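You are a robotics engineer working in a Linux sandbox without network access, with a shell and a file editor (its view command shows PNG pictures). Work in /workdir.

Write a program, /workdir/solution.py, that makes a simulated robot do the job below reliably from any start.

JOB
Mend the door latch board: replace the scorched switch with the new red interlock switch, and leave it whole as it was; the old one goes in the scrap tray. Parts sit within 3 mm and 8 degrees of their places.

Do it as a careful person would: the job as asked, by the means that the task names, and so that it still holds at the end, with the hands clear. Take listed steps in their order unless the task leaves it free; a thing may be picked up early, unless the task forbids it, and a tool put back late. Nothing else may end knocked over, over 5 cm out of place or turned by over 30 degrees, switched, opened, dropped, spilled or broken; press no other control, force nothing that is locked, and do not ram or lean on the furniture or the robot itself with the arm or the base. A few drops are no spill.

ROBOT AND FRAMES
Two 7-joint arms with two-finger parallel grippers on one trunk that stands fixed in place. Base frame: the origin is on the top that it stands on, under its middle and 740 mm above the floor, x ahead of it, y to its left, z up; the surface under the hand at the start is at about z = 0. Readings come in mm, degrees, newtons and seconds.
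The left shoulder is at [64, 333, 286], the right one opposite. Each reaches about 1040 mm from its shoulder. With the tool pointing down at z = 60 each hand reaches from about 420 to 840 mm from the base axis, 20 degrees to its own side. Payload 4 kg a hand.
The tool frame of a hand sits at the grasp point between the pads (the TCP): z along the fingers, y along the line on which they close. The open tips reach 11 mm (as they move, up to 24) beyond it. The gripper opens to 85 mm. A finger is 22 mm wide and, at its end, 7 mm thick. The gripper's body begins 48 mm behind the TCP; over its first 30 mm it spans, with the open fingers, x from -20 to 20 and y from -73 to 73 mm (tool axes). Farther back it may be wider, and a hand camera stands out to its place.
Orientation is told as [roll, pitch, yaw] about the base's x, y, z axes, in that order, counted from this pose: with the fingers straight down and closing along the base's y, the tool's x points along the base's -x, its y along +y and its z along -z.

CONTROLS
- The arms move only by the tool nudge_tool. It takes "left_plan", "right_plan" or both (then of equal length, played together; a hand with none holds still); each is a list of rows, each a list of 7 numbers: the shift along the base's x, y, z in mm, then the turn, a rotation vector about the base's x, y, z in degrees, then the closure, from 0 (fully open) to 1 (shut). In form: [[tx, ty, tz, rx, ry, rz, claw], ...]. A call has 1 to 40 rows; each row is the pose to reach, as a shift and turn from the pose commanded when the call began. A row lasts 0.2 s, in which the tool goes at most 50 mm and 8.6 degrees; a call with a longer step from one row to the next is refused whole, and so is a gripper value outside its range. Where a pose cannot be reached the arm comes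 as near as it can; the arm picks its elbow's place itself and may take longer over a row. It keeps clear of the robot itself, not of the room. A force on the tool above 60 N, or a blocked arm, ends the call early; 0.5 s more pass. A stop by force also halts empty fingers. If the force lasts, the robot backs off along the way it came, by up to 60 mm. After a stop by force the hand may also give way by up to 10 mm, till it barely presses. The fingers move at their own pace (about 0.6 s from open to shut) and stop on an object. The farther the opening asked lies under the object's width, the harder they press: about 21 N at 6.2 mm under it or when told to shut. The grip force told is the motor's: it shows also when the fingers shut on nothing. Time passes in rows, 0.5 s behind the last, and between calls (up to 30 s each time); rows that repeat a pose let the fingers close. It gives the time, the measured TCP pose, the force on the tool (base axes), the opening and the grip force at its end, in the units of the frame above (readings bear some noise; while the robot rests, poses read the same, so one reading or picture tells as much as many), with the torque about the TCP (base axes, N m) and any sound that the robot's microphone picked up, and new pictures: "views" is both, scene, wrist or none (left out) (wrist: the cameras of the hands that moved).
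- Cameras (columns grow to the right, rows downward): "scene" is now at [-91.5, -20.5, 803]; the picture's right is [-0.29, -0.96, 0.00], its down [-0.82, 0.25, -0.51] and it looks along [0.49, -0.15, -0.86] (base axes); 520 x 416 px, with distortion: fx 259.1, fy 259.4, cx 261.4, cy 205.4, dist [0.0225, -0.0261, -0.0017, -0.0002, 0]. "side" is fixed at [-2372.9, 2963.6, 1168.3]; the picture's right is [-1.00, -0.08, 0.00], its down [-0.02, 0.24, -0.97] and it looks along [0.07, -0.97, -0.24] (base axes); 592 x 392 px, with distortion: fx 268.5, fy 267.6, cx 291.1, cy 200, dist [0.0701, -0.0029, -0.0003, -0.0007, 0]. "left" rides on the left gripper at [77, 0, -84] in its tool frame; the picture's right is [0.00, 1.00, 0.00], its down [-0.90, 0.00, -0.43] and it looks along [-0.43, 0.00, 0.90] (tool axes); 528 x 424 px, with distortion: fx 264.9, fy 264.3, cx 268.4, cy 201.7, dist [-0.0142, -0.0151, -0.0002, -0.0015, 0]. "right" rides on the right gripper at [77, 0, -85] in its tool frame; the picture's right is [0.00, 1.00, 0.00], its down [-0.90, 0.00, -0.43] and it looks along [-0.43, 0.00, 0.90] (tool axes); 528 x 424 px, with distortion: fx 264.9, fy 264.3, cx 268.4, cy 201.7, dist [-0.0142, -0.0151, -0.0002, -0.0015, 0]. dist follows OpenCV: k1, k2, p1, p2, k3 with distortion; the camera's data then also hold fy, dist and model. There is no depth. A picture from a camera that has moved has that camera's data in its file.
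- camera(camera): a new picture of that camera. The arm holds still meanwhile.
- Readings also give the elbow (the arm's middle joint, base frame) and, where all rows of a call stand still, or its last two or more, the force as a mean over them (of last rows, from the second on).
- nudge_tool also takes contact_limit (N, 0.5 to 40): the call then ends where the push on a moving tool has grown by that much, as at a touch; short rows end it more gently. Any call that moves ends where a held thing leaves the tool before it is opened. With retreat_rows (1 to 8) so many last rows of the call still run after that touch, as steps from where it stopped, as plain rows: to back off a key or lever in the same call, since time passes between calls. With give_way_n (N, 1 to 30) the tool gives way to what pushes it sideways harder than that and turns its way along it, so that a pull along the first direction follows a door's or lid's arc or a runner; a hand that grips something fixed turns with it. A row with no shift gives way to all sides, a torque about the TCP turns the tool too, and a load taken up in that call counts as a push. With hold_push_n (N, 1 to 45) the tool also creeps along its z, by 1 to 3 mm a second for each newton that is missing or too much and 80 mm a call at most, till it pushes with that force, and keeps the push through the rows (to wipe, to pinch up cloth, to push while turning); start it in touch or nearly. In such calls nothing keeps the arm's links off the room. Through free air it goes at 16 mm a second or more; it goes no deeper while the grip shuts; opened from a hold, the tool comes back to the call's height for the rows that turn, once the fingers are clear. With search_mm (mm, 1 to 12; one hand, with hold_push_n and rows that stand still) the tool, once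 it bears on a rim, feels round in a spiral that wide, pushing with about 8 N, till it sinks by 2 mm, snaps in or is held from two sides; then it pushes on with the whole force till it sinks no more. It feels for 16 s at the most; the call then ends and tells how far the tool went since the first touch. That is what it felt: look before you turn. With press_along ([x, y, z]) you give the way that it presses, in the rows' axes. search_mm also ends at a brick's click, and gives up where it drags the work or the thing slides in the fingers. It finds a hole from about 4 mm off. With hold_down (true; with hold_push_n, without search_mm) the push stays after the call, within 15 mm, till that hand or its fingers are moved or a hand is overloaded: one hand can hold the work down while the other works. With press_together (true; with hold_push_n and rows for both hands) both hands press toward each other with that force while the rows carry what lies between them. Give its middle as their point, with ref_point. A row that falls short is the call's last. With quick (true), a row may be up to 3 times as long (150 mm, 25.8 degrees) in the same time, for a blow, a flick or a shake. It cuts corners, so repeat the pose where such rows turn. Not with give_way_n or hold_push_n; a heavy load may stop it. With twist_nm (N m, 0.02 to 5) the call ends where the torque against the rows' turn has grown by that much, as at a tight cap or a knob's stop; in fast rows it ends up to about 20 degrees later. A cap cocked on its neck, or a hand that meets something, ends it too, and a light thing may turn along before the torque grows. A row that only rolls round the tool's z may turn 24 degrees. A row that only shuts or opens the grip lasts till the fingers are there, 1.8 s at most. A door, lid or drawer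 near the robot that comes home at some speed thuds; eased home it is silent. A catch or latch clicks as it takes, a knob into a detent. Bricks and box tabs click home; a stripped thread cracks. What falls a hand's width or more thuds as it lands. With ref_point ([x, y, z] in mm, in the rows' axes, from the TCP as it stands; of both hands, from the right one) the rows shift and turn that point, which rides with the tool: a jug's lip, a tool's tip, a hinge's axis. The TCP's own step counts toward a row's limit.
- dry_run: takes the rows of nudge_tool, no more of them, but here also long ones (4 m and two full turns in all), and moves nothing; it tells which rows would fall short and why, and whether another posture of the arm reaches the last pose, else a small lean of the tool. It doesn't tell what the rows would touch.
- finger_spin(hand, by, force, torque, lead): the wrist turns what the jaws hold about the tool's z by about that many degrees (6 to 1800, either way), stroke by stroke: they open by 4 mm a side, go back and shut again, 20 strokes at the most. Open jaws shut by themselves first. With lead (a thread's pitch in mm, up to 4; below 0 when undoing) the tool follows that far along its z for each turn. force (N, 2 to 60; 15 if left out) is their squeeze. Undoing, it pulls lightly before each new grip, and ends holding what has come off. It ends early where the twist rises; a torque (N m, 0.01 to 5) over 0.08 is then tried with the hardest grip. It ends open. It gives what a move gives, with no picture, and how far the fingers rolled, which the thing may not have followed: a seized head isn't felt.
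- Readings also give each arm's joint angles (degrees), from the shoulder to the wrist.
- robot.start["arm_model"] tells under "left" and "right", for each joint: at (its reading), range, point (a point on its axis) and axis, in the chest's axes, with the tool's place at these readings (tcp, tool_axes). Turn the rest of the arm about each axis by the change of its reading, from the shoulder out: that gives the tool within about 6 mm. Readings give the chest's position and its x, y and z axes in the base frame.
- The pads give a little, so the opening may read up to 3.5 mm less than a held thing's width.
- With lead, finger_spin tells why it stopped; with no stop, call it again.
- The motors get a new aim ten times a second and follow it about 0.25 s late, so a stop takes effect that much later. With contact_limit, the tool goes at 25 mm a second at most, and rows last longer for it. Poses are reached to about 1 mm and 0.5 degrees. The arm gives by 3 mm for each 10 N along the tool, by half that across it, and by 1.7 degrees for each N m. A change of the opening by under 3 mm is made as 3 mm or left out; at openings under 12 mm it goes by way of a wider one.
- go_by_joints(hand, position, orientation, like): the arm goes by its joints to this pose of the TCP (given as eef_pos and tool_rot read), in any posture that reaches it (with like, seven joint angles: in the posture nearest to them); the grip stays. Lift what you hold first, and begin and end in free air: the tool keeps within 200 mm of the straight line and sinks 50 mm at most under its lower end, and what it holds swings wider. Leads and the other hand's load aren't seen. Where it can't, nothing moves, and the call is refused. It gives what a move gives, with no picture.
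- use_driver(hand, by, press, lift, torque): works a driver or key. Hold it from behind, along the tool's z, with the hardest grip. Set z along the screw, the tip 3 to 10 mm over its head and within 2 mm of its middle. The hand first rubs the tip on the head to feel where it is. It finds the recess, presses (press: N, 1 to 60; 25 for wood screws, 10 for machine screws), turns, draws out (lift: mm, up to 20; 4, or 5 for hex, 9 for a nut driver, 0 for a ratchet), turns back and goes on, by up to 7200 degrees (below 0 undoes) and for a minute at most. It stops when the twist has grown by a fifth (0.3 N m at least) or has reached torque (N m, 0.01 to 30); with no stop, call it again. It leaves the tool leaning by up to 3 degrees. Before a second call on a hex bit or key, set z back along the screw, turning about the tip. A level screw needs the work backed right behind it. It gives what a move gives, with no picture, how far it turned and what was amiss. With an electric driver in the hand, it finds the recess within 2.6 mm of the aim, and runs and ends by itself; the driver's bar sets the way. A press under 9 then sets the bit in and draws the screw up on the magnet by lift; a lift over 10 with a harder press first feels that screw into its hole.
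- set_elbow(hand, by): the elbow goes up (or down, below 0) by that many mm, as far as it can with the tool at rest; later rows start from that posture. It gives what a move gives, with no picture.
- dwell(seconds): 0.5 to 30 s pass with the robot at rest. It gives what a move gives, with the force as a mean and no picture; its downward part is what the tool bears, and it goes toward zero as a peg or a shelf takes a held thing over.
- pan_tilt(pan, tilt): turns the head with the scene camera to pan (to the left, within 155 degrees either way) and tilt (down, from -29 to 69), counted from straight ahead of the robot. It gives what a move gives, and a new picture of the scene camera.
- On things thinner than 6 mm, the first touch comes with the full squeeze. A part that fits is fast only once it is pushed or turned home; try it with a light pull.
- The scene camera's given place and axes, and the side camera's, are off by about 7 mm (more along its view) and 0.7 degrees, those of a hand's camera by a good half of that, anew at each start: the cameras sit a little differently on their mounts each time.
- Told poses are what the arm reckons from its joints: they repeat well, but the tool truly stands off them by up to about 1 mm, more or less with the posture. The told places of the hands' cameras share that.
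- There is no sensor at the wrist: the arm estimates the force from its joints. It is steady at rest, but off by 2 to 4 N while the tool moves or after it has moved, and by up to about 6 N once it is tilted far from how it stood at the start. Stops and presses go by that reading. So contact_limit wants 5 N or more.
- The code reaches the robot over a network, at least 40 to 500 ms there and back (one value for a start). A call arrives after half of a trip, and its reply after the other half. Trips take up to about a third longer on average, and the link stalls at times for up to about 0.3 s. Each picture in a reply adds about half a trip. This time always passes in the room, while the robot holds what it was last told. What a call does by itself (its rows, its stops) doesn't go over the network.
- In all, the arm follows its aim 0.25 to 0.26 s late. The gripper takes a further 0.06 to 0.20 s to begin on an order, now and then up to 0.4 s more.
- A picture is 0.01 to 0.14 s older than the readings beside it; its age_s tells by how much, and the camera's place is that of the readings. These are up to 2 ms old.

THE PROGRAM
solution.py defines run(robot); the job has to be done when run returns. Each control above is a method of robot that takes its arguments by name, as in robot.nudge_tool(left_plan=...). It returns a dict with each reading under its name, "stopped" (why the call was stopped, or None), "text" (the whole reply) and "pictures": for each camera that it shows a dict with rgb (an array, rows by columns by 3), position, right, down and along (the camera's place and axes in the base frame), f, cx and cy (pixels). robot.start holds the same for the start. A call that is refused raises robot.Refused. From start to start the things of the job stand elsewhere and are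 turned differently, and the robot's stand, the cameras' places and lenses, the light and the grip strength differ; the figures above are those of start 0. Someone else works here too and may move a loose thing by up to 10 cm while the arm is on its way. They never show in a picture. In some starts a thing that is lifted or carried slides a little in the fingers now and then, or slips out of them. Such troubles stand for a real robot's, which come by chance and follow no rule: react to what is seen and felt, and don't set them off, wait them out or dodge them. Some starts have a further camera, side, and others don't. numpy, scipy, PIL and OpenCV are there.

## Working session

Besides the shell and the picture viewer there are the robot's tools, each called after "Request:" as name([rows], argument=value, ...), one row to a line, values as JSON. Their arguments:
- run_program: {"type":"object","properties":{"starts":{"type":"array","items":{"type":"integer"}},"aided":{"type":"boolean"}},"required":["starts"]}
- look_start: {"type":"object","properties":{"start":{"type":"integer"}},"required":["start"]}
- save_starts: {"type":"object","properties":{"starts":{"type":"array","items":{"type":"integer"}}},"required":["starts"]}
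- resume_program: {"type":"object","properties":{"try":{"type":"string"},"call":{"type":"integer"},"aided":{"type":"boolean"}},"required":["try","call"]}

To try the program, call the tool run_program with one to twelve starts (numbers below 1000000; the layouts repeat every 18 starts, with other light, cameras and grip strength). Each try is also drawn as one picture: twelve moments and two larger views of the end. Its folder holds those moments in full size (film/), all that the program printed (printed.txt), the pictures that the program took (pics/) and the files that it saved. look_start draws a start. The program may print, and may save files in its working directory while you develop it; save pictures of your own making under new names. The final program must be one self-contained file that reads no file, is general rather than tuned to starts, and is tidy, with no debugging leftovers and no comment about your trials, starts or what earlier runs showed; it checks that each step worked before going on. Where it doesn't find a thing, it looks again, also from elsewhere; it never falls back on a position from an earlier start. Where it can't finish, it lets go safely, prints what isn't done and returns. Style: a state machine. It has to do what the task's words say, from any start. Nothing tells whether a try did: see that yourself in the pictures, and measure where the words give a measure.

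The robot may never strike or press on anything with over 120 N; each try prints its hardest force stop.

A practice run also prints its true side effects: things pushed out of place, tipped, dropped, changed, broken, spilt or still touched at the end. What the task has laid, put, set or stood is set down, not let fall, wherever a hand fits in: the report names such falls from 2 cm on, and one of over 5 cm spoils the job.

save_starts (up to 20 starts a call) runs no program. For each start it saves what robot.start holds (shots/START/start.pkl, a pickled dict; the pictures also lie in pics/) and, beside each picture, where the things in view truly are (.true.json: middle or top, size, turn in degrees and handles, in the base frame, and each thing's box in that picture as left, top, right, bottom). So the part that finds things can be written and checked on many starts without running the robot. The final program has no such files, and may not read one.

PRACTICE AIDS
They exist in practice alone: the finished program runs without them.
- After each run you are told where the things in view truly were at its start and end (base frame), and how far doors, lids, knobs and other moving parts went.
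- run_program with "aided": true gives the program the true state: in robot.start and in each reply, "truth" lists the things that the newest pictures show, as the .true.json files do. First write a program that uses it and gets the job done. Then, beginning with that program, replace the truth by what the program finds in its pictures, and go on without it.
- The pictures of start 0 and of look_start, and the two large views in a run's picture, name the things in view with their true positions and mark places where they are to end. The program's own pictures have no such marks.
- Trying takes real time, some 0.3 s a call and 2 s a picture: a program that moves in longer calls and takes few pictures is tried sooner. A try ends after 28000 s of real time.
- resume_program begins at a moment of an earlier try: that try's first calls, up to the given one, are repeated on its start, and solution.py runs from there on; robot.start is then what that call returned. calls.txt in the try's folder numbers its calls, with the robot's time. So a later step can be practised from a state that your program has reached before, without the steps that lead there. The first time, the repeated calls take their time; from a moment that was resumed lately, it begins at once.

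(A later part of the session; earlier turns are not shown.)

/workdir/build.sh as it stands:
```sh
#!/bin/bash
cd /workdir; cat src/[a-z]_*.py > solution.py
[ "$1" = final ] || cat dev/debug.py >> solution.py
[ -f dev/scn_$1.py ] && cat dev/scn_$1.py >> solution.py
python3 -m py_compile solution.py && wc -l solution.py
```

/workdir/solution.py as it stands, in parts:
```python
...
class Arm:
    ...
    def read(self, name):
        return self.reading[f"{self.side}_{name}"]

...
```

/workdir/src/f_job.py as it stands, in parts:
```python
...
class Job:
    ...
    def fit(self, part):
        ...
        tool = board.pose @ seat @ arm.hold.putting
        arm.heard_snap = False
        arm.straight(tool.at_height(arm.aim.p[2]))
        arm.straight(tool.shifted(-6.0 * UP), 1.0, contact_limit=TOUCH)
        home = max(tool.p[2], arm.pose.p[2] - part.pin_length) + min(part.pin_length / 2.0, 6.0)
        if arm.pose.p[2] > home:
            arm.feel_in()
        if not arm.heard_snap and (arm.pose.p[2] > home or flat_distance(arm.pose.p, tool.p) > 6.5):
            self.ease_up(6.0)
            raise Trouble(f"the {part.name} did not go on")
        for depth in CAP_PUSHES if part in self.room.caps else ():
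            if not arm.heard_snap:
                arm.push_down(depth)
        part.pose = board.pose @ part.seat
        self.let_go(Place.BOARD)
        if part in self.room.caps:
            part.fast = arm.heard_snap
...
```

```bash
cd /workdir && for s in 123 3 8 13; do echo "-- $s"; awk '/^==/{st=$2} /SCN slide/{on=1} /^==/{on=0} on && /fit (CAP|SWITCH|BAR)|search_mm|heard|contact_limit|SCN|!!/ {print st, $0}' runs/068_start$s/log.txt | cut -c1-200; done
```

```text
-- 123
fit_switch   SCN slide 4 mm
fit_switch     fit SWITCH [229.52  -2.73  77.88] y-83.9 t0.3 d=[2.76 0.25 0.  ] dy=0.00 sup=0.96
fit_switch   #111 nudge r n=16 d=[ -0.8   0.1 -45.6] {'contact_limit': 7.0} -> [230.4  -2.3  54.1] [  -0.2    0.2 -173.8] F=[ 1.6  1.  -0.8] o=16.1 el=635  
fit_switch     fit SWITCH [227.26  -2.63  29.67] y-83.8 t0.2 d=[0.53 0.01 0.  ] dy=0.00 sup=0.79
fit_switch   #114 nudge r n=17 d=[  0.1  -0.1 -16.9] {'contact_limit': 7.0} -> [231.2  -2.4  44.6] [   0.3    0.1 -173.8] F=[0.9 0.3 0.7] o=16.1 el=629 stopped in row 13 (right hand): the force on the
fit_switch     fit SWITCH [226.95  -3.43  19.  ] y-83.7 t-0.0 d=[-0.35 -0.38  0.  ] dy=-0.11 sup=0.86
fit_bar   SCN slide 4 mm
fit_bar     fit BAR [227.11  -5.29  76.32] y-84.4 t-2.9 d=[ 0.03 -2.18  0.  ] dy=-0.66 sup=0.73
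fit_bar   #130 nudge r n=9 d=[  0.6   0.5 -24.4] {'contact_limit': 7.0} -> [227.7  -7.9  75.2] [ -0.2 -14.5  96.9] F=[ 1.2 -3.   0.4] o=16.1 el=664  
fit_bar     fit BAR [227.81  -4.83  51.52] y-83.1 t-0.5 d=[0.57 0.26 0.  ] dy=0.71 sup=0.69
fit_bar   #133 nudge r n=29 d=[ -0.2   0.3 -28.7] {'contact_limit': 7.0} -> [228.   -8.   58.4] [ -0.3 -14.8  96.5] F=[1.9 2.2 1.9] o=16.1 el=654 stopped in row 22 (right hand): the force on the tool 
fit_bar     fit BAR [227.35  -2.63  29.3 ] y-83.7 t-0.0 d=[-0.24  1.24  0.  ] dy=0.01 sup=0.80
fit_cap   SCN slide 4 mm
fit_cap     fit CAP [222.1   61.63  77.4 ] y-83.8 t0.2 d=[ 2.12 -2.7   0.  ] dy=0.00 sup=0.66
fit_cap   #148 nudge r n=8 d=[ -0.8   1.4 -21.9] {'contact_limit': 7.0} -> [218.9  65.5  77.7] [  0.   -0.1 126.3] F=[-0.1  1.9 -0.1] o=17.6 el=636  
fit_cap     fit CAP [219.8   64.34  51.53] y-83.7 t0.1 d=[ 0.01 -0.21  0.  ] dy=0.00 sup=0.72
fit_cap   #151 nudge r n=18 d=[  0.   0. -18.] {'contact_limit': 7.0} -> [219.3  65.6  67.6] [  0.   -0.1 126.3] F=[1.2 2.2 1.1] o=17.6 el=631 stopped in row 15 (right hand): the force on the tool cha
fit_cap   #152 nudge r n=17 d=[ 0.  0. -8.] {'contact_limit': 24.0} -> [219.5  65.5  66.1] [  0.    0.  126.2] F=[ 0.9 -2.5 15.9] o=17.6 el=630  ['heard: snap']
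fit_cap   #153 nudge r n=1 d=[0.  0.  6.5] {'contact_limit': 40.0} -> [219.4  65.5  66.1] [ -0.1   0.  126.2] F=[2.9 1.5 0.8] o=17.6 el=630  
fit_cap   SCN false misfit
fit_cap   #154 nudge r n=4 d=[0. 0. 6.] {'contact_limit': 35.0} -> [218.1  64.7  67.7] [  0.1  -0.2 126.4] F=[ 0.7  2.  -9.7] o=17.6 el=631  
fit_cap   #155 nudge r n=4 d=[ 0.  0. -6.] {'contact_limit': 24.0} -> [218.7  65.6  66.1] [  0.   -0.1 126.3] F=[ 0.5 -1.5  0.2] o=17.6 el=630  
fit_cap !! the retainer cap does not come free
fit_cap   SCN slide 4 mm
fit_cap     fit CAP [236.01 -71.64  77.5 ] y-83.3 t-0.3 d=[ 1.7  -0.74  0.  ] dy=0.00 sup=0.43
fit_cap   #198 nudge l n=8 d=[ -0.    0.5 -23.6] {'contact_limit': 7.0} -> [234.1 -69.1  76.4] [  0.2  -0.1 157.3] F=[-0.9  0.3  0. ] o=17.6 el=628  
fit_cap     fit CAP [236.03 -70.35  51.71] y-82.7 t-0.1 d=[ 1.17 -0.84  0.  ] dy=0.00 sup=0.56
fit_cap   #201 nudge l n=18 d=[ -0.2  -0.1 -17.5] {'contact_limit': 7.0} -> [234.2 -69.5  67.7] [  0.2   0.  157.3] F=[-0.2  1.5  3.1] o=17.6 el=624 stopped in row 12 (left hand): the force on the too
fit_cap   #202 nudge l n=17 d=[ 0.  0. -8.] {'contact_limit': 24.0} -> [234.3 -69.6  66.3] [  0.2   0.2 157.3] F=[-1.4  5.1 15.1] o=17.6 el=624  ['heard: snap']
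fit_cap   #203 nudge l n=1 d=[0.  0.  6.6] {'contact_limit': 40.0} -> [234.4 -69.6  66.3] [  0.2   0.1 157.3] F=[0.1 1.2 0.6] o=17.6 el=624  
fit_cap     fit CAP [235.08 -69.98  40.  ] y-82.7 t-0.0 d=[0.43 0.05 0.  ] dy=0.00 sup=0.89
-- 3
fit_switch   SCN slide 4 mm
fit_switch     fit SWITCH [ 305.53 -127.7    77.81] y-40.8 t-0.2 d=[3.13 3.62 0.  ] dy=0.00 sup=0.45
fit_switch   #143 nudge l n=15 d=[ -1.2  -0.2 -42.5] {'contact_limit': 7.0} -> [ 303.8 -127.3   57.7] [   0.1    0.  -130.7] F=[ 0.3  0.1 -0.3] o=16.0 el=577  
fit_switch     fit SWITCH [ 300.74 -130.86   30.14] y-40.7 t-0.1 d=[-0.52 -0.56  0.  ] dy=0.00 sup=0.81
fit_switch   #146 nudge l n=18 d=[ -0.1   0.  -17.1] {'contact_limit': 7.0} -> [ 304.7 -127.2   52.1] [   0.1    0.  -130.7] F=[-0.5  0.7  0.3] o=16.0 el=574 stopped in row 10 (left hand): the force o
fit_switch   #147 nudge l n=2 d=[0. 0. 0.] {'hold_push_n': 9.0, 'search_mm': 4.0} -> [ 303.4 -128.5   45.1] [   0.     0.3 -130.8] F=[ 0.  -0.8  2. ] o=16.0 el=570 stopped in row 2 (left hand): it san
fit_switch     fit SWITCH [ 301.09 -130.53   19.  ] y-40.7 t-0.0 d=[-0.25 -0.12  0.  ] dy=0.01 sup=0.89
fit_bar   SCN slide 4 mm
fit_bar     fit BAR [ 301.87 -130.23   76.9 ] y-40.7 t-2.7 d=[ 0.9  -0.07  0.  ] dy=-0.02 sup=0.77
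fit_bar   #163 nudge l n=9 d=[  0.2  -1.  -25.5] {'contact_limit': 7.0} -> [ 302.1 -131.3   74.8] [ -0.2  -2.6 139.3] F=[-0.2  0.5  0.6] o=16.0 el=587  
fit_bar     fit BAR [ 301.71 -130.24   52.5 ] y-40.7 t-0.4 d=[-0.39  0.25  0.  ] dy=0.02 sup=0.75
fit_bar   #166 nudge l n=29 d=[ -0.    0.1 -28.8] {'contact_limit': 7.0} -> [ 302.5 -132.1   55.8] [  0.1  -2.6 139.3] F=[-0.8  0.6  1.9] o=16.0 el=578 stopped in row 24 (left hand): the force on the 
fit_bar     fit BAR [ 301.81 -131.01   29.3 ] y-40.8 t-0.0 d=[ 0.07 -0.12  0.  ] dy=0.01 sup=0.74
fit_cap   SCN slide 4 mm
fit_cap     fit CAP [250.33 -87.66  77.  ] y-41.0 t-0.1 d=[ 0.69 -1.35  0.  ] dy=0.00 sup=0.84
fit_cap   #180 nudge l n=9 d=[ -0.1   0.8 -24.2] {'contact_limit': 7.0} -> [249.4 -85.3  75.6] [ -0.1   0.  109.1] F=[-0.9  0.3  0.9] o=17.6 el=622  
fit_cap     fit CAP [250.29 -87.08  51.72] y-40.9 t-0.1 d=[ 0.19 -0.55  0.  ] dy=0.00 sup=0.62
fit_cap   #183 nudge l n=19 d=[ -0.1  -0.  -18.1] {'contact_limit': 7.0} -> [249.4 -85.1  65.5] [ -0.1   0.  109.1] F=[-1.   0.1  2.9] o=17.6 el=617 stopped in row 16 (left hand): the force on the too
fit_cap   #184 nudge l n=17 d=[ 0.  0. -8.] {'contact_limit': 24.0} -> [249.3 -85.3  64.1] [ -0.1   0.2 109. ] F=[-2.3  2.8 16.3] o=17.6 el=617  ['heard: snap']
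fit_cap   #185 nudge l n=1 d=[0.  0.  6.6] {'contact_limit': 40.0} -> [249.4 -85.3  64.1] [ -0.1   0.2 109. ] F=[-0.7 -1.8  2.1] o=17.6 el=617  
fit_cap   SCN false misfit
fit_cap   #186 nudge l n=4 d=[0. 0. 6.] {'contact_limit': 35.0} -> [249.9 -84.3  64.5] [ -0.1  -0.1 109.1] F=[ 0.9 -2.4 -9. ] o=17.6 el=617  
fit_cap   #187 nudge l n=4 d=[ 0.  0. -6.] {'contact_limit': 24.0} -> [250.  -84.   64.3] [ -0.1  -0.1 109.1] F=[-1.1  3.   1.1] o=17.6 el=617  
fit_cap !! the retainer cap does not come free
fit_cap   SCN slide 4 mm
fit_cap     fit CAP [ 353.27 -174.24   77.4 ] y-41.4 t0.1 d=[0.59 0.32 0.  ] dy=0.00 sup=0.40
fit_cap   #226 nudge l n=9 d=[ -0.2  -0.  -25.1] {'contact_limit': 7.0} -> [ 352.7 -175.2   74.5] [  -0.1    0.  -161.4] F=[ 0.3 -0.9  1.5] o=17.6 el=556  
fit_cap     fit CAP [ 355.41 -174.2    51.5 ] y-41.4 t0.1 d=[2.14 0.64 0.  ] dy=0.00 sup=0.65
fit_cap   #229 nudge l n=17 d=[  0.   -0.1 -16.3] {'contact_limit': 7.0} -> [ 352.6 -175.4   67.4] [  -0.1    0.  -161.4] F=[ 1.  -0.4  2.4] o=17.6 el=553 stopped in row 13 (left hand): the force on t
fit_cap   #230 nudge l n=17 d=[ 0.  0. -8.] {'contact_limit': 24.0} -> [ 352.7 -175.2   66.6] [   0.     0.1 -161.4] F=[ 0.   2.9 13.5] o=17.6 el=553  ['heard: snap']
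fit_cap   #231 nudge l n=1 d=[0.  0.  7.2] {'contact_limit': 40.0} -> [ 352.6 -175.2   66.6] [   0.     0.1 -161.4] F=[ 2.2 -1.   2.3] o=17.6 el=553  
fit_cap     fit CAP [ 353.17 -174.37   40.  ] y-41.3 t-0.0 d=[0.05 0.36 0.  ] dy=0.00 sup=0.85
-- 8
fit_switch   SCN slide 4 mm
fit_switch     fit SWITCH [228.39 -23.98  76.31] y-76.7 t-0.0 d=[-1.33 -0.34  0.  ] dy=0.00 sup=0.52
fit_switch   #100 nudge l n=16 d=[  0.9   0.6 -45.8] {'contact_limit': 7.0} -> [231.2 -21.9  54.1] [  0.  -12.   13.5] F=[-0.2  0.6  3.1] o=15.9 el=632  
fit_switch     fit SWITCH [229.03 -22.77  29.76] y-76.5 t-0.0 d=[-0.58 -0.44  0.  ] dy=0.00 sup=0.99
fit_switch   #103 nudge l n=18 d=[ -0.1   0.2 -17.1] {'contact_limit': 7.0} -> [232.  -22.1  53.8] [  0.  -12.   13.8] F=[-0.2 -0.3  1.9] o=15.9 el=632 stopped in row 5 (left hand): the force on the t
fit_switch   #104 nudge l n=2 d=[0. 0. 0.] {'hold_push_n': 9.0, 'search_mm': 4.0} -> [229.6 -22.4  46.8] [  0.1 -12.   13.3] F=[-0.9 -3.2  2.1] o=15.9 el=628 stopped in row 2 (left hand): it sank and 
fit_switch     fit SWITCH [230.46 -22.59  19.  ] y-76.2 t-0.0 d=[0.56 0.44 0.  ] dy=0.36 sup=0.93
fit_bar   SCN slide 4 mm
fit_bar     fit BAR [229.   -23.28  78.2 ] y-77.3 t-3.2 d=[-0.68 -0.29  0.  ] dy=-0.71 sup=0.78
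fit_bar   #119 nudge l n=9 d=[  1.   -1.  -25.9] {'contact_limit': 7.0} -> [230.3 -24.1  74.1] [ -0.1  -2.9 104. ] F=[-0.6 -0.6  1.4] o=15.9 el=640  
fit_bar     fit BAR [229.99 -23.3   51.92] y-76.0 t0.4 d=[0.59 0.05 0.  ] dy=0.72 sup=0.73
fit_bar   #122 nudge l n=29 d=[ -0.1   0.1 -28.7] {'contact_limit': 7.0} -> [230.4 -24.4  55.8] [  0.1  -2.1 103.5] F=[-0.6  0.   1.3] o=15.9 el=632 stopped in row 24 (left hand): the force on the too
fit_bar     fit BAR [229.92 -23.22  29.3 ] y-76.6 t-0.0 d=[ 0.07 -0.17  0.  ] dy=-0.06 sup=0.79
fit_cap   SCN slide 4 mm
fit_cap     fit CAP [215.91  40.12  76.3 ] y-76.6 t-0.1 d=[ 2.26 -2.64  0.  ] dy=0.00 sup=0.68
fit_cap   #137 nudge l n=7 d=[ -0.3   0.9 -20.8] {'contact_limit': 7.0} -> [213.4  44.3  78.9] [  0.1  -0.2 133.4] F=[-0.8 -0.4  2. ] o=18.1 el=667  
fit_cap     fit CAP [214.34  43.09  51.62] y-76.6 t0.1 d=[ 0.01 -0.08  0.  ] dy=0.00 sup=0.67
fit_cap   #140 nudge l n=18 d=[ -0.1   0.1 -17.9] {'contact_limit': 7.0} -> [213.7  44.   68.9] [  0.1  -0.2 133.4] F=[-0.5 -0.7  4.4] o=18.1 el=662 stopped in row 13 (left hand): the force on the too
fit_cap   #141 nudge l n=17 d=[ 0.  0. -8.] {'contact_limit': 24.0} -> [213.8  44.   67.9] [  0.2   0.1 133.3] F=[-3.   1.1 22. ] o=18.1 el=661  ['heard: snap']
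fit_cap   #142 nudge l n=1 d=[0. 0. 7.] {'contact_limit': 40.0} -> [213.8  44.   67.9] [  0.2   0.  133.3] F=[-1.4 -3.5  3.2] o=18.1 el=661  
fit_cap   SCN false misfit
fit_cap   #143 nudge l n=4 d=[0. 0. 6.] {'contact_limit': 35.0} -> [213.4  43.8  69.2] [  0.   -0.2 133.3] F=[ 1.2 -5.6 -8.6] o=18.1 el=662  
fit_cap   #144 nudge l n=4 d=[ 0.  0. -6.] {'contact_limit': 24.0} -> [213.9  44.4  67.7] [  0.   -0.1 133.4] F=[-0.4 -2.   2.5] o=18.1 el=661  
fit_cap !! the retainer cap does not come free
fit_cap   SCN slide 4 mm
fit_cap     fit CAP [244.52 -89.23  76.8 ] y-76.5 t-0.4 d=[-1.31 -1.47  0.  ] dy=0.00 sup=0.45
fit_cap   #181 nudge l n=8 d=[  0.7   0.6 -23.4] {'contact_limit': 7.0} -> [246.3 -87.9  77.2] [-0.1  0.3 43.4] F=[-0.5  0.   3.4] o=17.6 el=622  
fit_cap     fit CAP [243.85 -90.59  52.6 ] y-76.6 t-0.2 d=[-1.4  -1.35  0.  ] dy=0.00 sup=0.72
fit_cap   #184 nudge l n=17 d=[ -0.    0.2 -16.8] {'contact_limit': 7.0} -> [246.4 -87.8  68.3] [ 0.2  0.  43.4] F=[-1.6 -0.6  4.1] o=17.6 el=617 stopped in row 13 (left hand): the force on the tool c
fit_cap   #185 nudge l n=17 d=[ 0.  0. -8.] {'contact_limit': 24.0} -> [245.9 -88.   67.2] [ 0.1  0.2 43.4] F=[-4.6  2.2 17.2] o=17.6 el=617  ['heard: snap']
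fit_cap   #186 nudge l n=1 d=[0.  0.  6.9] {'contact_limit': 40.0} -> [245.9 -88.1  67.2] [ 0.1  0.1 43.4] F=[-2.9 -1.8  2.9] o=17.6 el=617  
fit_cap     fit CAP [245.04 -88.68  40.  ] y-76.5 t-0.0 d=[-0.72  0.05  0.  ] dy=0.00 sup=0.74
-- 13
fit_switch   SCN slide 4 mm
fit_switch     fit SWITCH [ 32.02 167.23  78.39] y-49.5 t0.0 d=[3.74 3.19 0.  ] dy=0.00 sup=0.48
fit_switch   #98 nudge r n=15 d=[ -0.4  -0.4 -43. ] {'contact_limit': 7.0} -> [ 31.7 166.8  56.6] [   0.1   -0.2 -139.4] F=[ 1.8 -3.3 -0.3] o=16.1 el=589  
fit_switch     fit SWITCH [ 27.47 162.89  29.5 ] y-49.4 t-0.1 d=[-1.11 -1.15  0.  ] dy=0.00 sup=0.87
fit_switch   #101 nudge r n=17 d=[  0.1  -0.1 -16.9] {'contact_limit': 7.0} -> [ 32.3 168.1  51.9] [   0.1   -0.1 -139.4] F=[ 0.1 -3.5  0.1] o=16.1 el=586 stopped in row 10 (right hand): the force on 
fit_switch   #102 nudge r n=2 d=[0. 0. 0.] {'hold_push_n': 9.0, 'search_mm': 4.0} -> [ 31.2 166.3  44.7] [  -0.6    0.  -139.5] F=[-1.7 -1.  -0.4] o=16.1 el=586 stopped in row 2 (right hand): it sank 
fit_switch     fit SWITCH [ 27.98 163.62  19.  ] y-49.4 t-0.0 d=[-0.13 -0.51  0.  ] dy=-0.11 sup=0.94
fit_bar   SCN slide 4 mm
fit_bar     fit BAR [ 28.18 164.87  77.4 ] y-49.0 t2.6 d=[-0.47  0.4   0.  ] dy=0.49 sup=0.72
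fit_bar   #117 nudge r n=9 d=[ -0.2   0.4 -25.6] {'contact_limit': 7.0} -> [ 27.2 164.5  74.2] [  0.   -3.  -49.7] F=[-0.2 -1.5 -0.7] o=16.1 el=599  
fit_bar     fit BAR [ 28.36 164.16  51.81] y-49.6 t-0.4 d=[0.73 0.32 0.  ] dy=-0.39 sup=0.75
fit_bar   #120 nudge r n=29 d=[ -0.1   0.  -28.5] {'contact_limit': 7.0} -> [ 27.  164.8  56. ] [  0.   -2.5 -49.2] F=[ 0.9 -0.6  0.5] o=16.1 el=592 stopped in row 24 (right hand): the force on the to
fit_bar     fit BAR [ 28.01 163.95  29.3 ] y-49.1 t-0.0 d=[-0.07  0.06  0.  ] dy=0.19 sup=0.82
fit_cap   SCN slide 4 mm
fit_cap     fit CAP [-19.78 215.25  76.6 ] y-49.2 t-0.3 d=[-3.76 -0.92  0.  ] dy=0.00 sup=0.37
fit_cap   #142 nudge r n=7 d=[  1.    0.3 -20.4] {'contact_limit': 7.0} -> [-15.1 215.7  79. ] [-0.2 -0.2 10.8] F=[ 1.4 -2.3  0.9] o=17.9 el=572  
fit_cap     fit CAP [-15.63 215.26  51.27] y-49.2 t-0.3 d=[0.69 0.03 0.  ] dy=0.00 sup=0.76
fit_cap   #145 nudge r n=18 d=[ -0.    0.  -17.8] {'contact_limit': 7.0} -> [-15.6 216.   68. ] [-0.2 -0.1 10.8] F=[ 0.3 -2.2  2.1] o=17.9 el=567 stopped in row 16 (right hand): the force on the tool 
fit_cap   #146 nudge r n=17 d=[ 0.  0. -8.] {'contact_limit': 24.0} -> [-15.2 215.6  66.8] [ 0.  -0.2 10.8] F=[ 2.  -5.4 14.8] o=17.9 el=566  ['heard: snap']
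fit_cap   #147 nudge r n=1 d=[0.  0.  6.8] {'contact_limit': 40.0} -> [-15.1 215.6  66.8] [-0.1 -0.2 10.8] F=[ 0.1 -1.5  2.7] o=17.9 el=566  
fit_cap   SCN false misfit
fit_cap   #148 nudge r n=4 d=[0. 0. 6.] {'contact_limit': 35.0} -> [-15.4 215.5  68. ] [-0.1 -0.1 10.8] F=[-1.   1.5 -8.7] o=17.9 el=567  
fit_cap   #149 nudge r n=4 d=[ 0.  0. -6.] {'contact_limit': 24.0} -> [-15.5 215.6  67. ] [ 0.   0.  10.8] F=[-0.8 -2.2 -0.7] o=17.9 el=566  
fit_cap !! the retainer cap does not come free
fit_cap   SCN slide 4 mm
fit_cap     fit CAP [ 68.7  112.11  76.3 ] y-49.0 t-0.1 d=[-3.94 -0.82  0.  ] dy=0.00 sup=0.48
fit_cap   #188 nudge r n=7 d=[  0.8  -0.3 -20. ] {'contact_limit': 7.0} -> [ 73.6 112.5  79.9] [-0.1  0.1 10.4] F=[ 1.5 -2.1  1.4] o=17.7 el=630  
fit_cap     fit CAP [ 72.64 112.2   52.  ] y-49.6 t-0.0 d=[ 0.23 -0.03  0.  ] dy=0.00 sup=0.72
fit_cap   #191 nudge r n=19 d=[ -0.    0.1 -18.1] {'contact_limit': 7.0} -> [ 73.9 113.   68.2] [-0.1  0.1 10.4] F=[ 0.4 -1.5  1.1] o=17.7 el=624 stopped in row 18 (right hand): the force on the tool 
fit_cap   #192 nudge r n=17 d=[ 0.  0. -8.] {'contact_limit': 24.0} -> [ 73.8 113.   66.8] [-0.1  0.1 10.4] F=[-0.3 -5.1 16.2] o=17.7 el=624  ['heard: snap']
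fit_cap   #193 nudge r n=1 d=[0.  0.  6.6] {'contact_limit': 40.0} -> [ 73.8 112.9  66.8] [-0.1  0.1 10.4] F=[-0.3 -0.6  0.5] o=17.7 el=624  
fit_cap     fit CAP [ 72.65 112.14  40.  ] y-49.3 t-0.0 d=[-0.11 -0.32  0.  ] dy=0.00 sup=0.68
```

```bash
cd /workdir && sed -i 's/self.ease_up(6.0)$/self.ease_up(10.0)/' src/f_job.py && grep -n "ease_up" src/f_job.py && ./build.sh drop
```

```text
473:        self.ease_up(6.0 + part.pin_length * seated)
476:    def ease_up(self, height):
573:            self.ease_up(10.0)
1980 solution.py
```

Request:
run_program(starts=[1,4,6,10,11,15,16,17], aided=true)

```text
start 1: the program ran to its end; ended at 362 s after 183 calls; force stops 0; side effects: none; picture: runs/069_start1/film.png
truly, at the start (base frame, mm): latch board middle [227.0, 143.0, 24.0], turned -115.0 degrees; grey monitor switch middle [246.0, 176.0, 24.0], turned -115.0 degrees; red interlock switch middle [99.0, 27.0, 5.0], turned 154.0 degrees; blue sensing switch middle [213.0, 103.0, 24.0], turned -115.0 degrees; keeper bar middle [227.0, 143.0, 34.0], turned -115.0 degrees; retainer cap middle [255.0, 205.0, 47.0], turned -115.0 degrees; retainer cap middle [198.0, 81.0, 47.0], turned -115.0 degrees; scorched switch middle [230.0, 140.0, 24.0], turned -115.0 degrees; scrap top [187.0, -135.0, 4.0], turned -90.0 degrees; leaflet middle [428.0, 249.0, 133.0], turned -91.0 degrees; scrap tray middle [187.0, -135.0, 12.0], turned -90.0 degrees
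truly, at the end (base frame, mm): latch board middle [227.0, 143.0, 24.0], turned -115.0 degrees; grey monitor switch middle [246.0, 176.0, 24.0], turned -115.0 degrees; red interlock switch middle [230.0, 140.0, 24.0], turned -115.0 degrees; blue sensing switch middle [213.0, 103.0, 24.0], turned -115.0 degrees; keeper bar middle [227.0, 143.0, 34.0], turned -115.0 degrees; retainer cap middle [255.0, 205.0, 47.0], turned -116.0 degrees; retainer cap middle [198.0, 81.0, 47.0], turned -115.0 degrees; scorched switch middle [195.0, -135.0, 9.0], turned -60.0 degrees; scrap top [187.0, -135.0, 4.0], turned -90.0 degrees; leaflet middle [428.0, 249.0, 133.0], turned -91.0 degrees; scrap tray middle [187.0, -135.0, 12.0], turned -90.0 degrees
REMOVE_BAR: the keeper bar slipped out of the fingers
The latch board is mended.

start 4: the program ran to its end; ended at 586 s after 305 calls; force stops 0; side effects: none; picture: runs/069_start4/film.png
truly, at the start (base frame, mm): latch board middle [305.0, -338.0, 24.0], turned 7.0 degrees; grey monitor switch middle [266.0, -338.0, 24.0], turned 7.0 degrees; red interlock switch middle [371.0, -205.0, 5.0], turned 54.0 degrees; blue sensing switch middle [346.0, -329.0, 24.0], turned 7.0 degrees; keeper bar middle [305.0, -338.0, 34.0], turned 7.0 degrees; retainer cap middle [373.0, -330.0, 47.0], turned 7.0 degrees; scorched switch middle [306.0, -333.0, 24.0], turned 7.0 degrees; scrap top [511.0, -387.0, 4.0], turned -45.0 degrees; leaflet middle [529.0, -47.0, 133.0], turned -45.0 degrees; scrap tray middle [511.0, -387.0, 12.0], turned -45.0 degrees
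truly, at the end (base frame, mm): latch board middle [305.0, -338.0, 24.0], turned 6.0 degrees; grey monitor switch middle [266.0, -338.0, 24.0], turned 7.0 degrees; red interlock switch middle [306.0, -334.0, 24.0], turned 6.0 degrees; blue sensing switch middle [346.0, -329.0, 24.0], turned 6.0 degrees; keeper bar middle [305.0, -338.0, 34.0], turned 6.0 degrees; retainer cap middle [237.0, -345.0, 47.0], turned 6.0 degrees; retainer cap middle [373.0, -330.0, 47.0], turned 9.0 degrees; scorched switch middle [505.0, -383.0, 13.0], turned 105.0 degrees; scrap top [511.0, -387.0, 4.0], turned -45.0 degrees; scrap tray middle [511.0, -387.0, 12.0], turned -45.0 degrees; leaflet middle [529.0, -47.0, 133.0], turned -45.0 degrees
REMOVE_BAR: the keeper bar slipped out of the fingers
SCRAP_OLD: the scorched switch slipped out of the fingers
SCRAP_OLD: the scorched switch slipped out of the fingers
FIT_CAP: the retainer cap is not where it was
The latch board is mended.

start 6: the program ran to its end; ended at 407 s after 212 calls; force stops 0; side effects: none; picture: runs/069_start6/film.png
truly, at the start (base frame, mm): latch board middle [207.0, 12.0, 24.0], turned -135.0 degrees; grey monitor switch middle [237.0, 36.0, 24.0], turned -135.0 degrees; red interlock switch middle [234.0, 179.0, 5.0], turned -96.0 degrees; keeper bar middle [207.0, 12.0, 34.0], turned -135.0 degrees; retainer cap middle [255.0, 59.0, 47.0], turned -135.0 degrees; retainer cap middle [159.0, -36.0, 47.0], turned -135.0 degrees; scorched switch middle [209.0, 8.0, 24.0], turned -135.0 degrees; scrap top [237.0, -185.0, 4.0], turned -90.0 degrees; leaflet middle [472.0, 10.0, 133.0], turned -75.0 degrees; scrap tray middle [237.0, -185.0, 12.0], turned -90.0 degrees
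truly, at the end (base frame, mm): latch board middle [207.0, 11.0, 24.0], turned -135.0 degrees; grey monitor switch middle [237.0, 36.0, 24.0], turned -135.0 degrees; red interlock switch middle [209.0, 8.0, 24.0], turned -135.0 degrees; blue sensing switch middle [181.0, -21.0, 24.0], turned -135.0 degrees; keeper bar middle [207.0, 11.0, 34.0], turned -135.0 degrees; retainer cap middle [255.0, 59.0, 47.0], turned -135.0 degrees; retainer cap middle [159.0, -37.0, 47.0], turned -144.0 degrees; scorched switch middle [235.0, -191.0, 9.0], turned 150.0 degrees; scrap top [237.0, -185.0, 4.0], turned -90.0 degrees; leaflet middle [472.0, 10.0, 133.0], turned -75.0 degrees; scrap tray middle [237.0, -185.0, 12.0], turned -90.0 degrees
FIT_SWITCH: the red interlock switch slipped out of the fingers
FIT_CAP: the retainer cap slipped out of the fingers
The latch board is mended.

start 10: the program ran to its end; ended at 307 s after 171 calls; force stops 0; side effects: none; picture: runs/069_start10/film.png
truly, at the start (base frame, mm): latch board middle [176.0, 13.0, 24.0], turned -56.0 degrees; red interlock switch middle [286.0, 343.0, 5.0], turned 18.0 degrees; keeper bar middle [176.0, 13.0, 34.0], turned -56.0 degrees; retainer cap middle [138.0, 69.0, 47.0], turned -56.0 degrees; retainer cap middle [214.0, -43.0, 47.0], turned -56.0 degrees; scrap top [287.0, -185.0, 4.0], turned -90.0 degrees; leaflet middle [497.0, 194.0, 133.0], turned -105.0 degrees; scrap tray middle [287.0, -185.0, 12.0], turned -90.0 degrees
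truly, at the end (base frame, mm): latch board middle [176.0, 13.0, 24.0], turned -56.0 degrees; grey monitor switch middle [157.0, 48.0, 24.0], turned -56.0 degrees; red interlock switch middle [180.0, 14.0, 24.0], turned -56.0 degrees; blue sensing switch middle [202.0, -19.0, 24.0], turned -56.0 degrees; keeper bar middle [176.0, 13.0, 34.0], turned -56.0 degrees; retainer cap middle [138.0, 69.0, 47.0], turned -57.0 degrees; retainer cap middle [214.0, -43.0, 47.0], turned -54.0 degrees; scorched switch middle [294.0, -182.0, 9.0], turned -60.0 degrees; scrap top [287.0, -185.0, 4.0], turned -90.0 degrees; scrap tray middle [287.0, -185.0, 12.0], turned -90.0 degrees; leaflet middle [497.0, 194.0, 133.0], turned -105.0 degrees
The latch board is mended.

start 11: the program ran to its end; ended at 355 s after 191 calls; force stops 0; side effects: none; picture: runs/069_start11/film.png
truly, at the start (base frame, mm): latch board middle [280.0, 114.0, 24.0], turned -93.0 degrees; grey monitor switch middle [286.0, 152.0, 24.0], turned -93.0 degrees; red interlock switch middle [176.0, -156.0, 5.0], turned 117.0 degrees; blue sensing switch middle [283.0, 72.0, 24.0], turned -93.0 degrees; keeper bar middle [280.0, 114.0, 34.0], turned -93.0 degrees; retainer cap middle [284.0, 181.0, 47.0], turned -93.0 degrees; retainer cap middle [277.0, 46.0, 47.0], turned -93.0 degrees; scorched switch middle [285.0, 112.0, 24.0], turned -93.0 degrees; scrap top [287.0, -235.0, 4.0], turned -90.0 degrees; leaflet middle [571.0, -21.0, 133.0], turned -93.0 degrees; scrap tray middle [287.0, -235.0, 12.0], turned -90.0 degrees
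truly, at the end (base frame, mm): latch board middle [280.0, 113.0, 24.0], turned -93.0 degrees; grey monitor switch middle [286.0, 152.0, 24.0], turned -93.0 degrees; red interlock switch middle [284.0, 112.0, 24.0], turned -93.0 degrees; blue sensing switch middle [283.0, 72.0, 24.0], turned -93.0 degrees; keeper bar middle [281.0, 113.0, 34.0], turned -93.0 degrees; retainer cap middle [284.0, 181.0, 47.0], turned -88.0 degrees; retainer cap middle [277.0, 46.0, 47.0], turned -85.0 degrees; scorched switch middle [293.0, -237.0, 9.0], turned -90.0 degrees; scrap top [287.0, -235.0, 4.0], turned -90.0 degrees; leaflet middle [571.0, -21.0, 133.0], turned -93.0 degrees; scrap tray middle [287.0, -235.0, 12.0], turned -90.0 degrees
REMOVE_CAP: the retainer cap slipped out of the fingers
REMOVE_CAP: the retainer cap slipped out of the fingers
The latch board is mended.

start 15: the program ran to its end; ended at 648 s after 273 calls; force stops 0; side effects: none; picture: runs/069_start15/film.png
truly, at the start (base frame, mm): latch board middle [227.0, -3.0, 24.0], turned -83.0 degrees; grey monitor switch middle [227.0, 36.0, 24.0], turned -83.0 degrees; red interlock switch middle [201.0, 232.0, 5.0], turned -25.0 degrees; blue sensing switch middle [236.0, -43.0, 24.0], turned -83.0 degrees; keeper bar middle [227.0, -3.0, 34.0], turned -83.0 degrees; retainer cap middle [220.0, 65.0, 47.0], turned -83.0 degrees; retainer cap middle [235.0, -70.0, 47.0], turned -83.0 degrees; scorched switch middle [232.0, -3.0, 24.0], turned -83.0 degrees; scrap top [237.0, -185.0, 4.0], turned -90.0 degrees; leaflet middle [486.0, -3.0, 133.0], turned -89.0 degrees; scrap tray middle [237.0, -185.0, 12.0], turned -90.0 degrees
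truly, at the end (base frame, mm): latch board middle [227.0, -3.0, 24.0], turned -83.0 degrees; grey monitor switch middle [227.0, 36.0, 24.0], turned -83.0 degrees; red interlock switch middle [232.0, -3.0, 24.0], turned -83.0 degrees; blue sensing switch middle [236.0, -43.0, 24.0], turned -83.0 degrees; keeper bar middle [227.0, -3.0, 34.0], turned -83.0 degrees; retainer cap middle [220.0, 65.0, 47.0], turned -85.0 degrees; retainer cap middle [235.0, -70.0, 47.0], turned -178.0 degrees; scorched switch middle [239.0, -187.0, 9.0], turned -90.0 degrees; scrap top [237.0, -185.0, 4.0], turned -90.0 degrees; scrap tray middle [237.0, -185.0, 12.0], turned -90.0 degrees; leaflet middle [486.0, -3.0, 133.0], turned -89.0 degrees
FIT_SWITCH: the red interlock switch slipped out of the fingers
FIT_CAP: the retainer cap slipped out of the fingers
The latch board is mended.

start 16: the program ran to its end; ended at 507 s after 267 calls; force stops 0; side effects: none; picture: runs/069_start16/film.png
truly, at the start (base frame, mm): latch board middle [222.0, 47.0, 24.0], turned -16.0 degrees; blue sensing switch middle [263.0, 39.0, 24.0], turned -16.0 degrees; keeper bar middle [222.0, 47.0, 34.0], turned -16.0 degrees; retainer cap middle [288.0, 28.0, 47.0], turned -16.0 degrees; leaflet middle [475.0, 138.0, 133.0], turned -79.0 degrees; scrap tray middle [237.0, -185.0, 12.0], turned -90.0 degrees
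truly, at the end (base frame, mm): latch board middle [222.0, 47.0, 24.0], turned -16.0 degrees; grey monitor switch middle [186.0, 61.0, 24.0], turned -16.0 degrees; red interlock switch middle [224.0, 50.0, 24.0], turned -16.0 degrees; blue sensing switch middle [263.0, 39.0, 24.0], turned -16.0 degrees; keeper bar middle [222.0, 47.0, 34.0], turned -16.0 degrees; retainer cap middle [157.0, 65.0, 47.0], turned -5.0 degrees; retainer cap middle [288.0, 28.0, 47.0], turned -14.0 degrees; scorched switch middle [242.0, -184.0, 9.0], turned -31.0 degrees; scrap top [237.0, -185.0, 4.0], turned -90.0 degrees; leaflet middle [475.0, 138.0, 133.0], turned -79.0 degrees; scrap tray middle [237.0, -185.0, 12.0], turned -90.0 degrees
REMOVE_CAP: the retainer cap slipped out of the fingers
SCRAP_OLD: the scorched switch slipped out of the fingers
FIT_BAR: the keeper bar slipped out of the fingers
The latch board is mended.

start 17: the program ran to its end; ended at 409 s after 209 calls; force stops 0; side effects: none; picture: runs/069_start17/film.png
truly, at the start (base frame, mm): latch board middle [219.0, 16.0, 24.0], turned -68.0 degrees; red interlock switch middle [248.0, 183.0, 5.0], turned 78.0 degrees; keeper bar middle [219.0, 16.0, 34.0], turned -68.0 degrees; retainer cap middle [194.0, 79.0, 47.0], turned -68.0 degrees; retainer cap middle [245.0, -47.0, 47.0], turned -68.0 degrees; scrap top [237.0, -185.0, 4.0], turned -90.0 degrees; leaflet middle [516.0, -16.0, 133.0], turned -84.0 degrees; scrap tray middle [237.0, -185.0, 12.0], turned -90.0 degrees
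truly, at the end (base frame, mm): latch board middle [219.0, 16.0, 24.0], turned -68.0 degrees; grey monitor switch middle [209.0, 53.0, 24.0], turned -68.0 degrees; red interlock switch middle [223.0, 16.0, 24.0], turned -68.0 degrees; blue sensing switch middle [239.0, -21.0, 24.0], turned -68.0 degrees; keeper bar middle [220.0, 16.0, 34.0], turned -68.0 degrees; retainer cap middle [194.0, 79.0, 47.0], turned -63.0 degrees; retainer cap middle [245.0, -47.0, 47.0], turned -69.0 degrees; scorched switch middle [244.0, -184.0, 9.0], turned -60.0 degrees; scrap top [237.0, -185.0, 4.0], turned -90.0 degrees; scrap tray middle [237.0, -185.0, 12.0], turned -90.0 degrees; leaflet middle [516.0, -16.0, 133.0], turned -84.0 degrees
REMOVE_CAP: the retainer cap slipped out of the fingers
FIT_BAR: the keeper bar slipped out of the fingers
The latch board is mended.
```

```bash
cd /workdir && ./build.sh final && cp solution.py dev/final_070.py && awk 'length>100' solution.py; grep -nE "open\(|pickle|truth|imwrite|\.save|start [0-9]|trial|earlier|TODO|debug" solution.py; python3 -m pyflakes solution.py 2>&1 | head; python3 - <<'EOF'
import ast,re,collections
s=open('/workdir/solution.py').read(); t=ast.parse(s)
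words=collections.Counter(re.findall(r'[A-Za-z_]\w*',s))
names=[n.name for n in ast.walk(t) if isinstance(n,(ast.FunctionDef,ast.ClassDef))]
names+=[x.id for n in t.body if isinstance(n,ast.Assign) for tg in n.targets for x in ast.walk(tg) if isinstance(x,ast.Name)]
names+=[(a.asname or a.name) for n in t.body if isinstance(n,(ast.Import,ast.ImportFrom)) for a in n.names]
print([n for n in names if words[n]<2])
EOF
grep -n "print(" solution.py; md5sum solution.py
```

```text
1879 solution.py
python3.13: No module named pyflakes
['__matmul__']
1367:                print(f"{state.name}: {trouble}")
1372:        print("Not done: " + "; ".join(undone) if undone else "The latch board is mended.")
3d5d1f7e47d8015ec6ca4acace5ba2f4  solution.py
```

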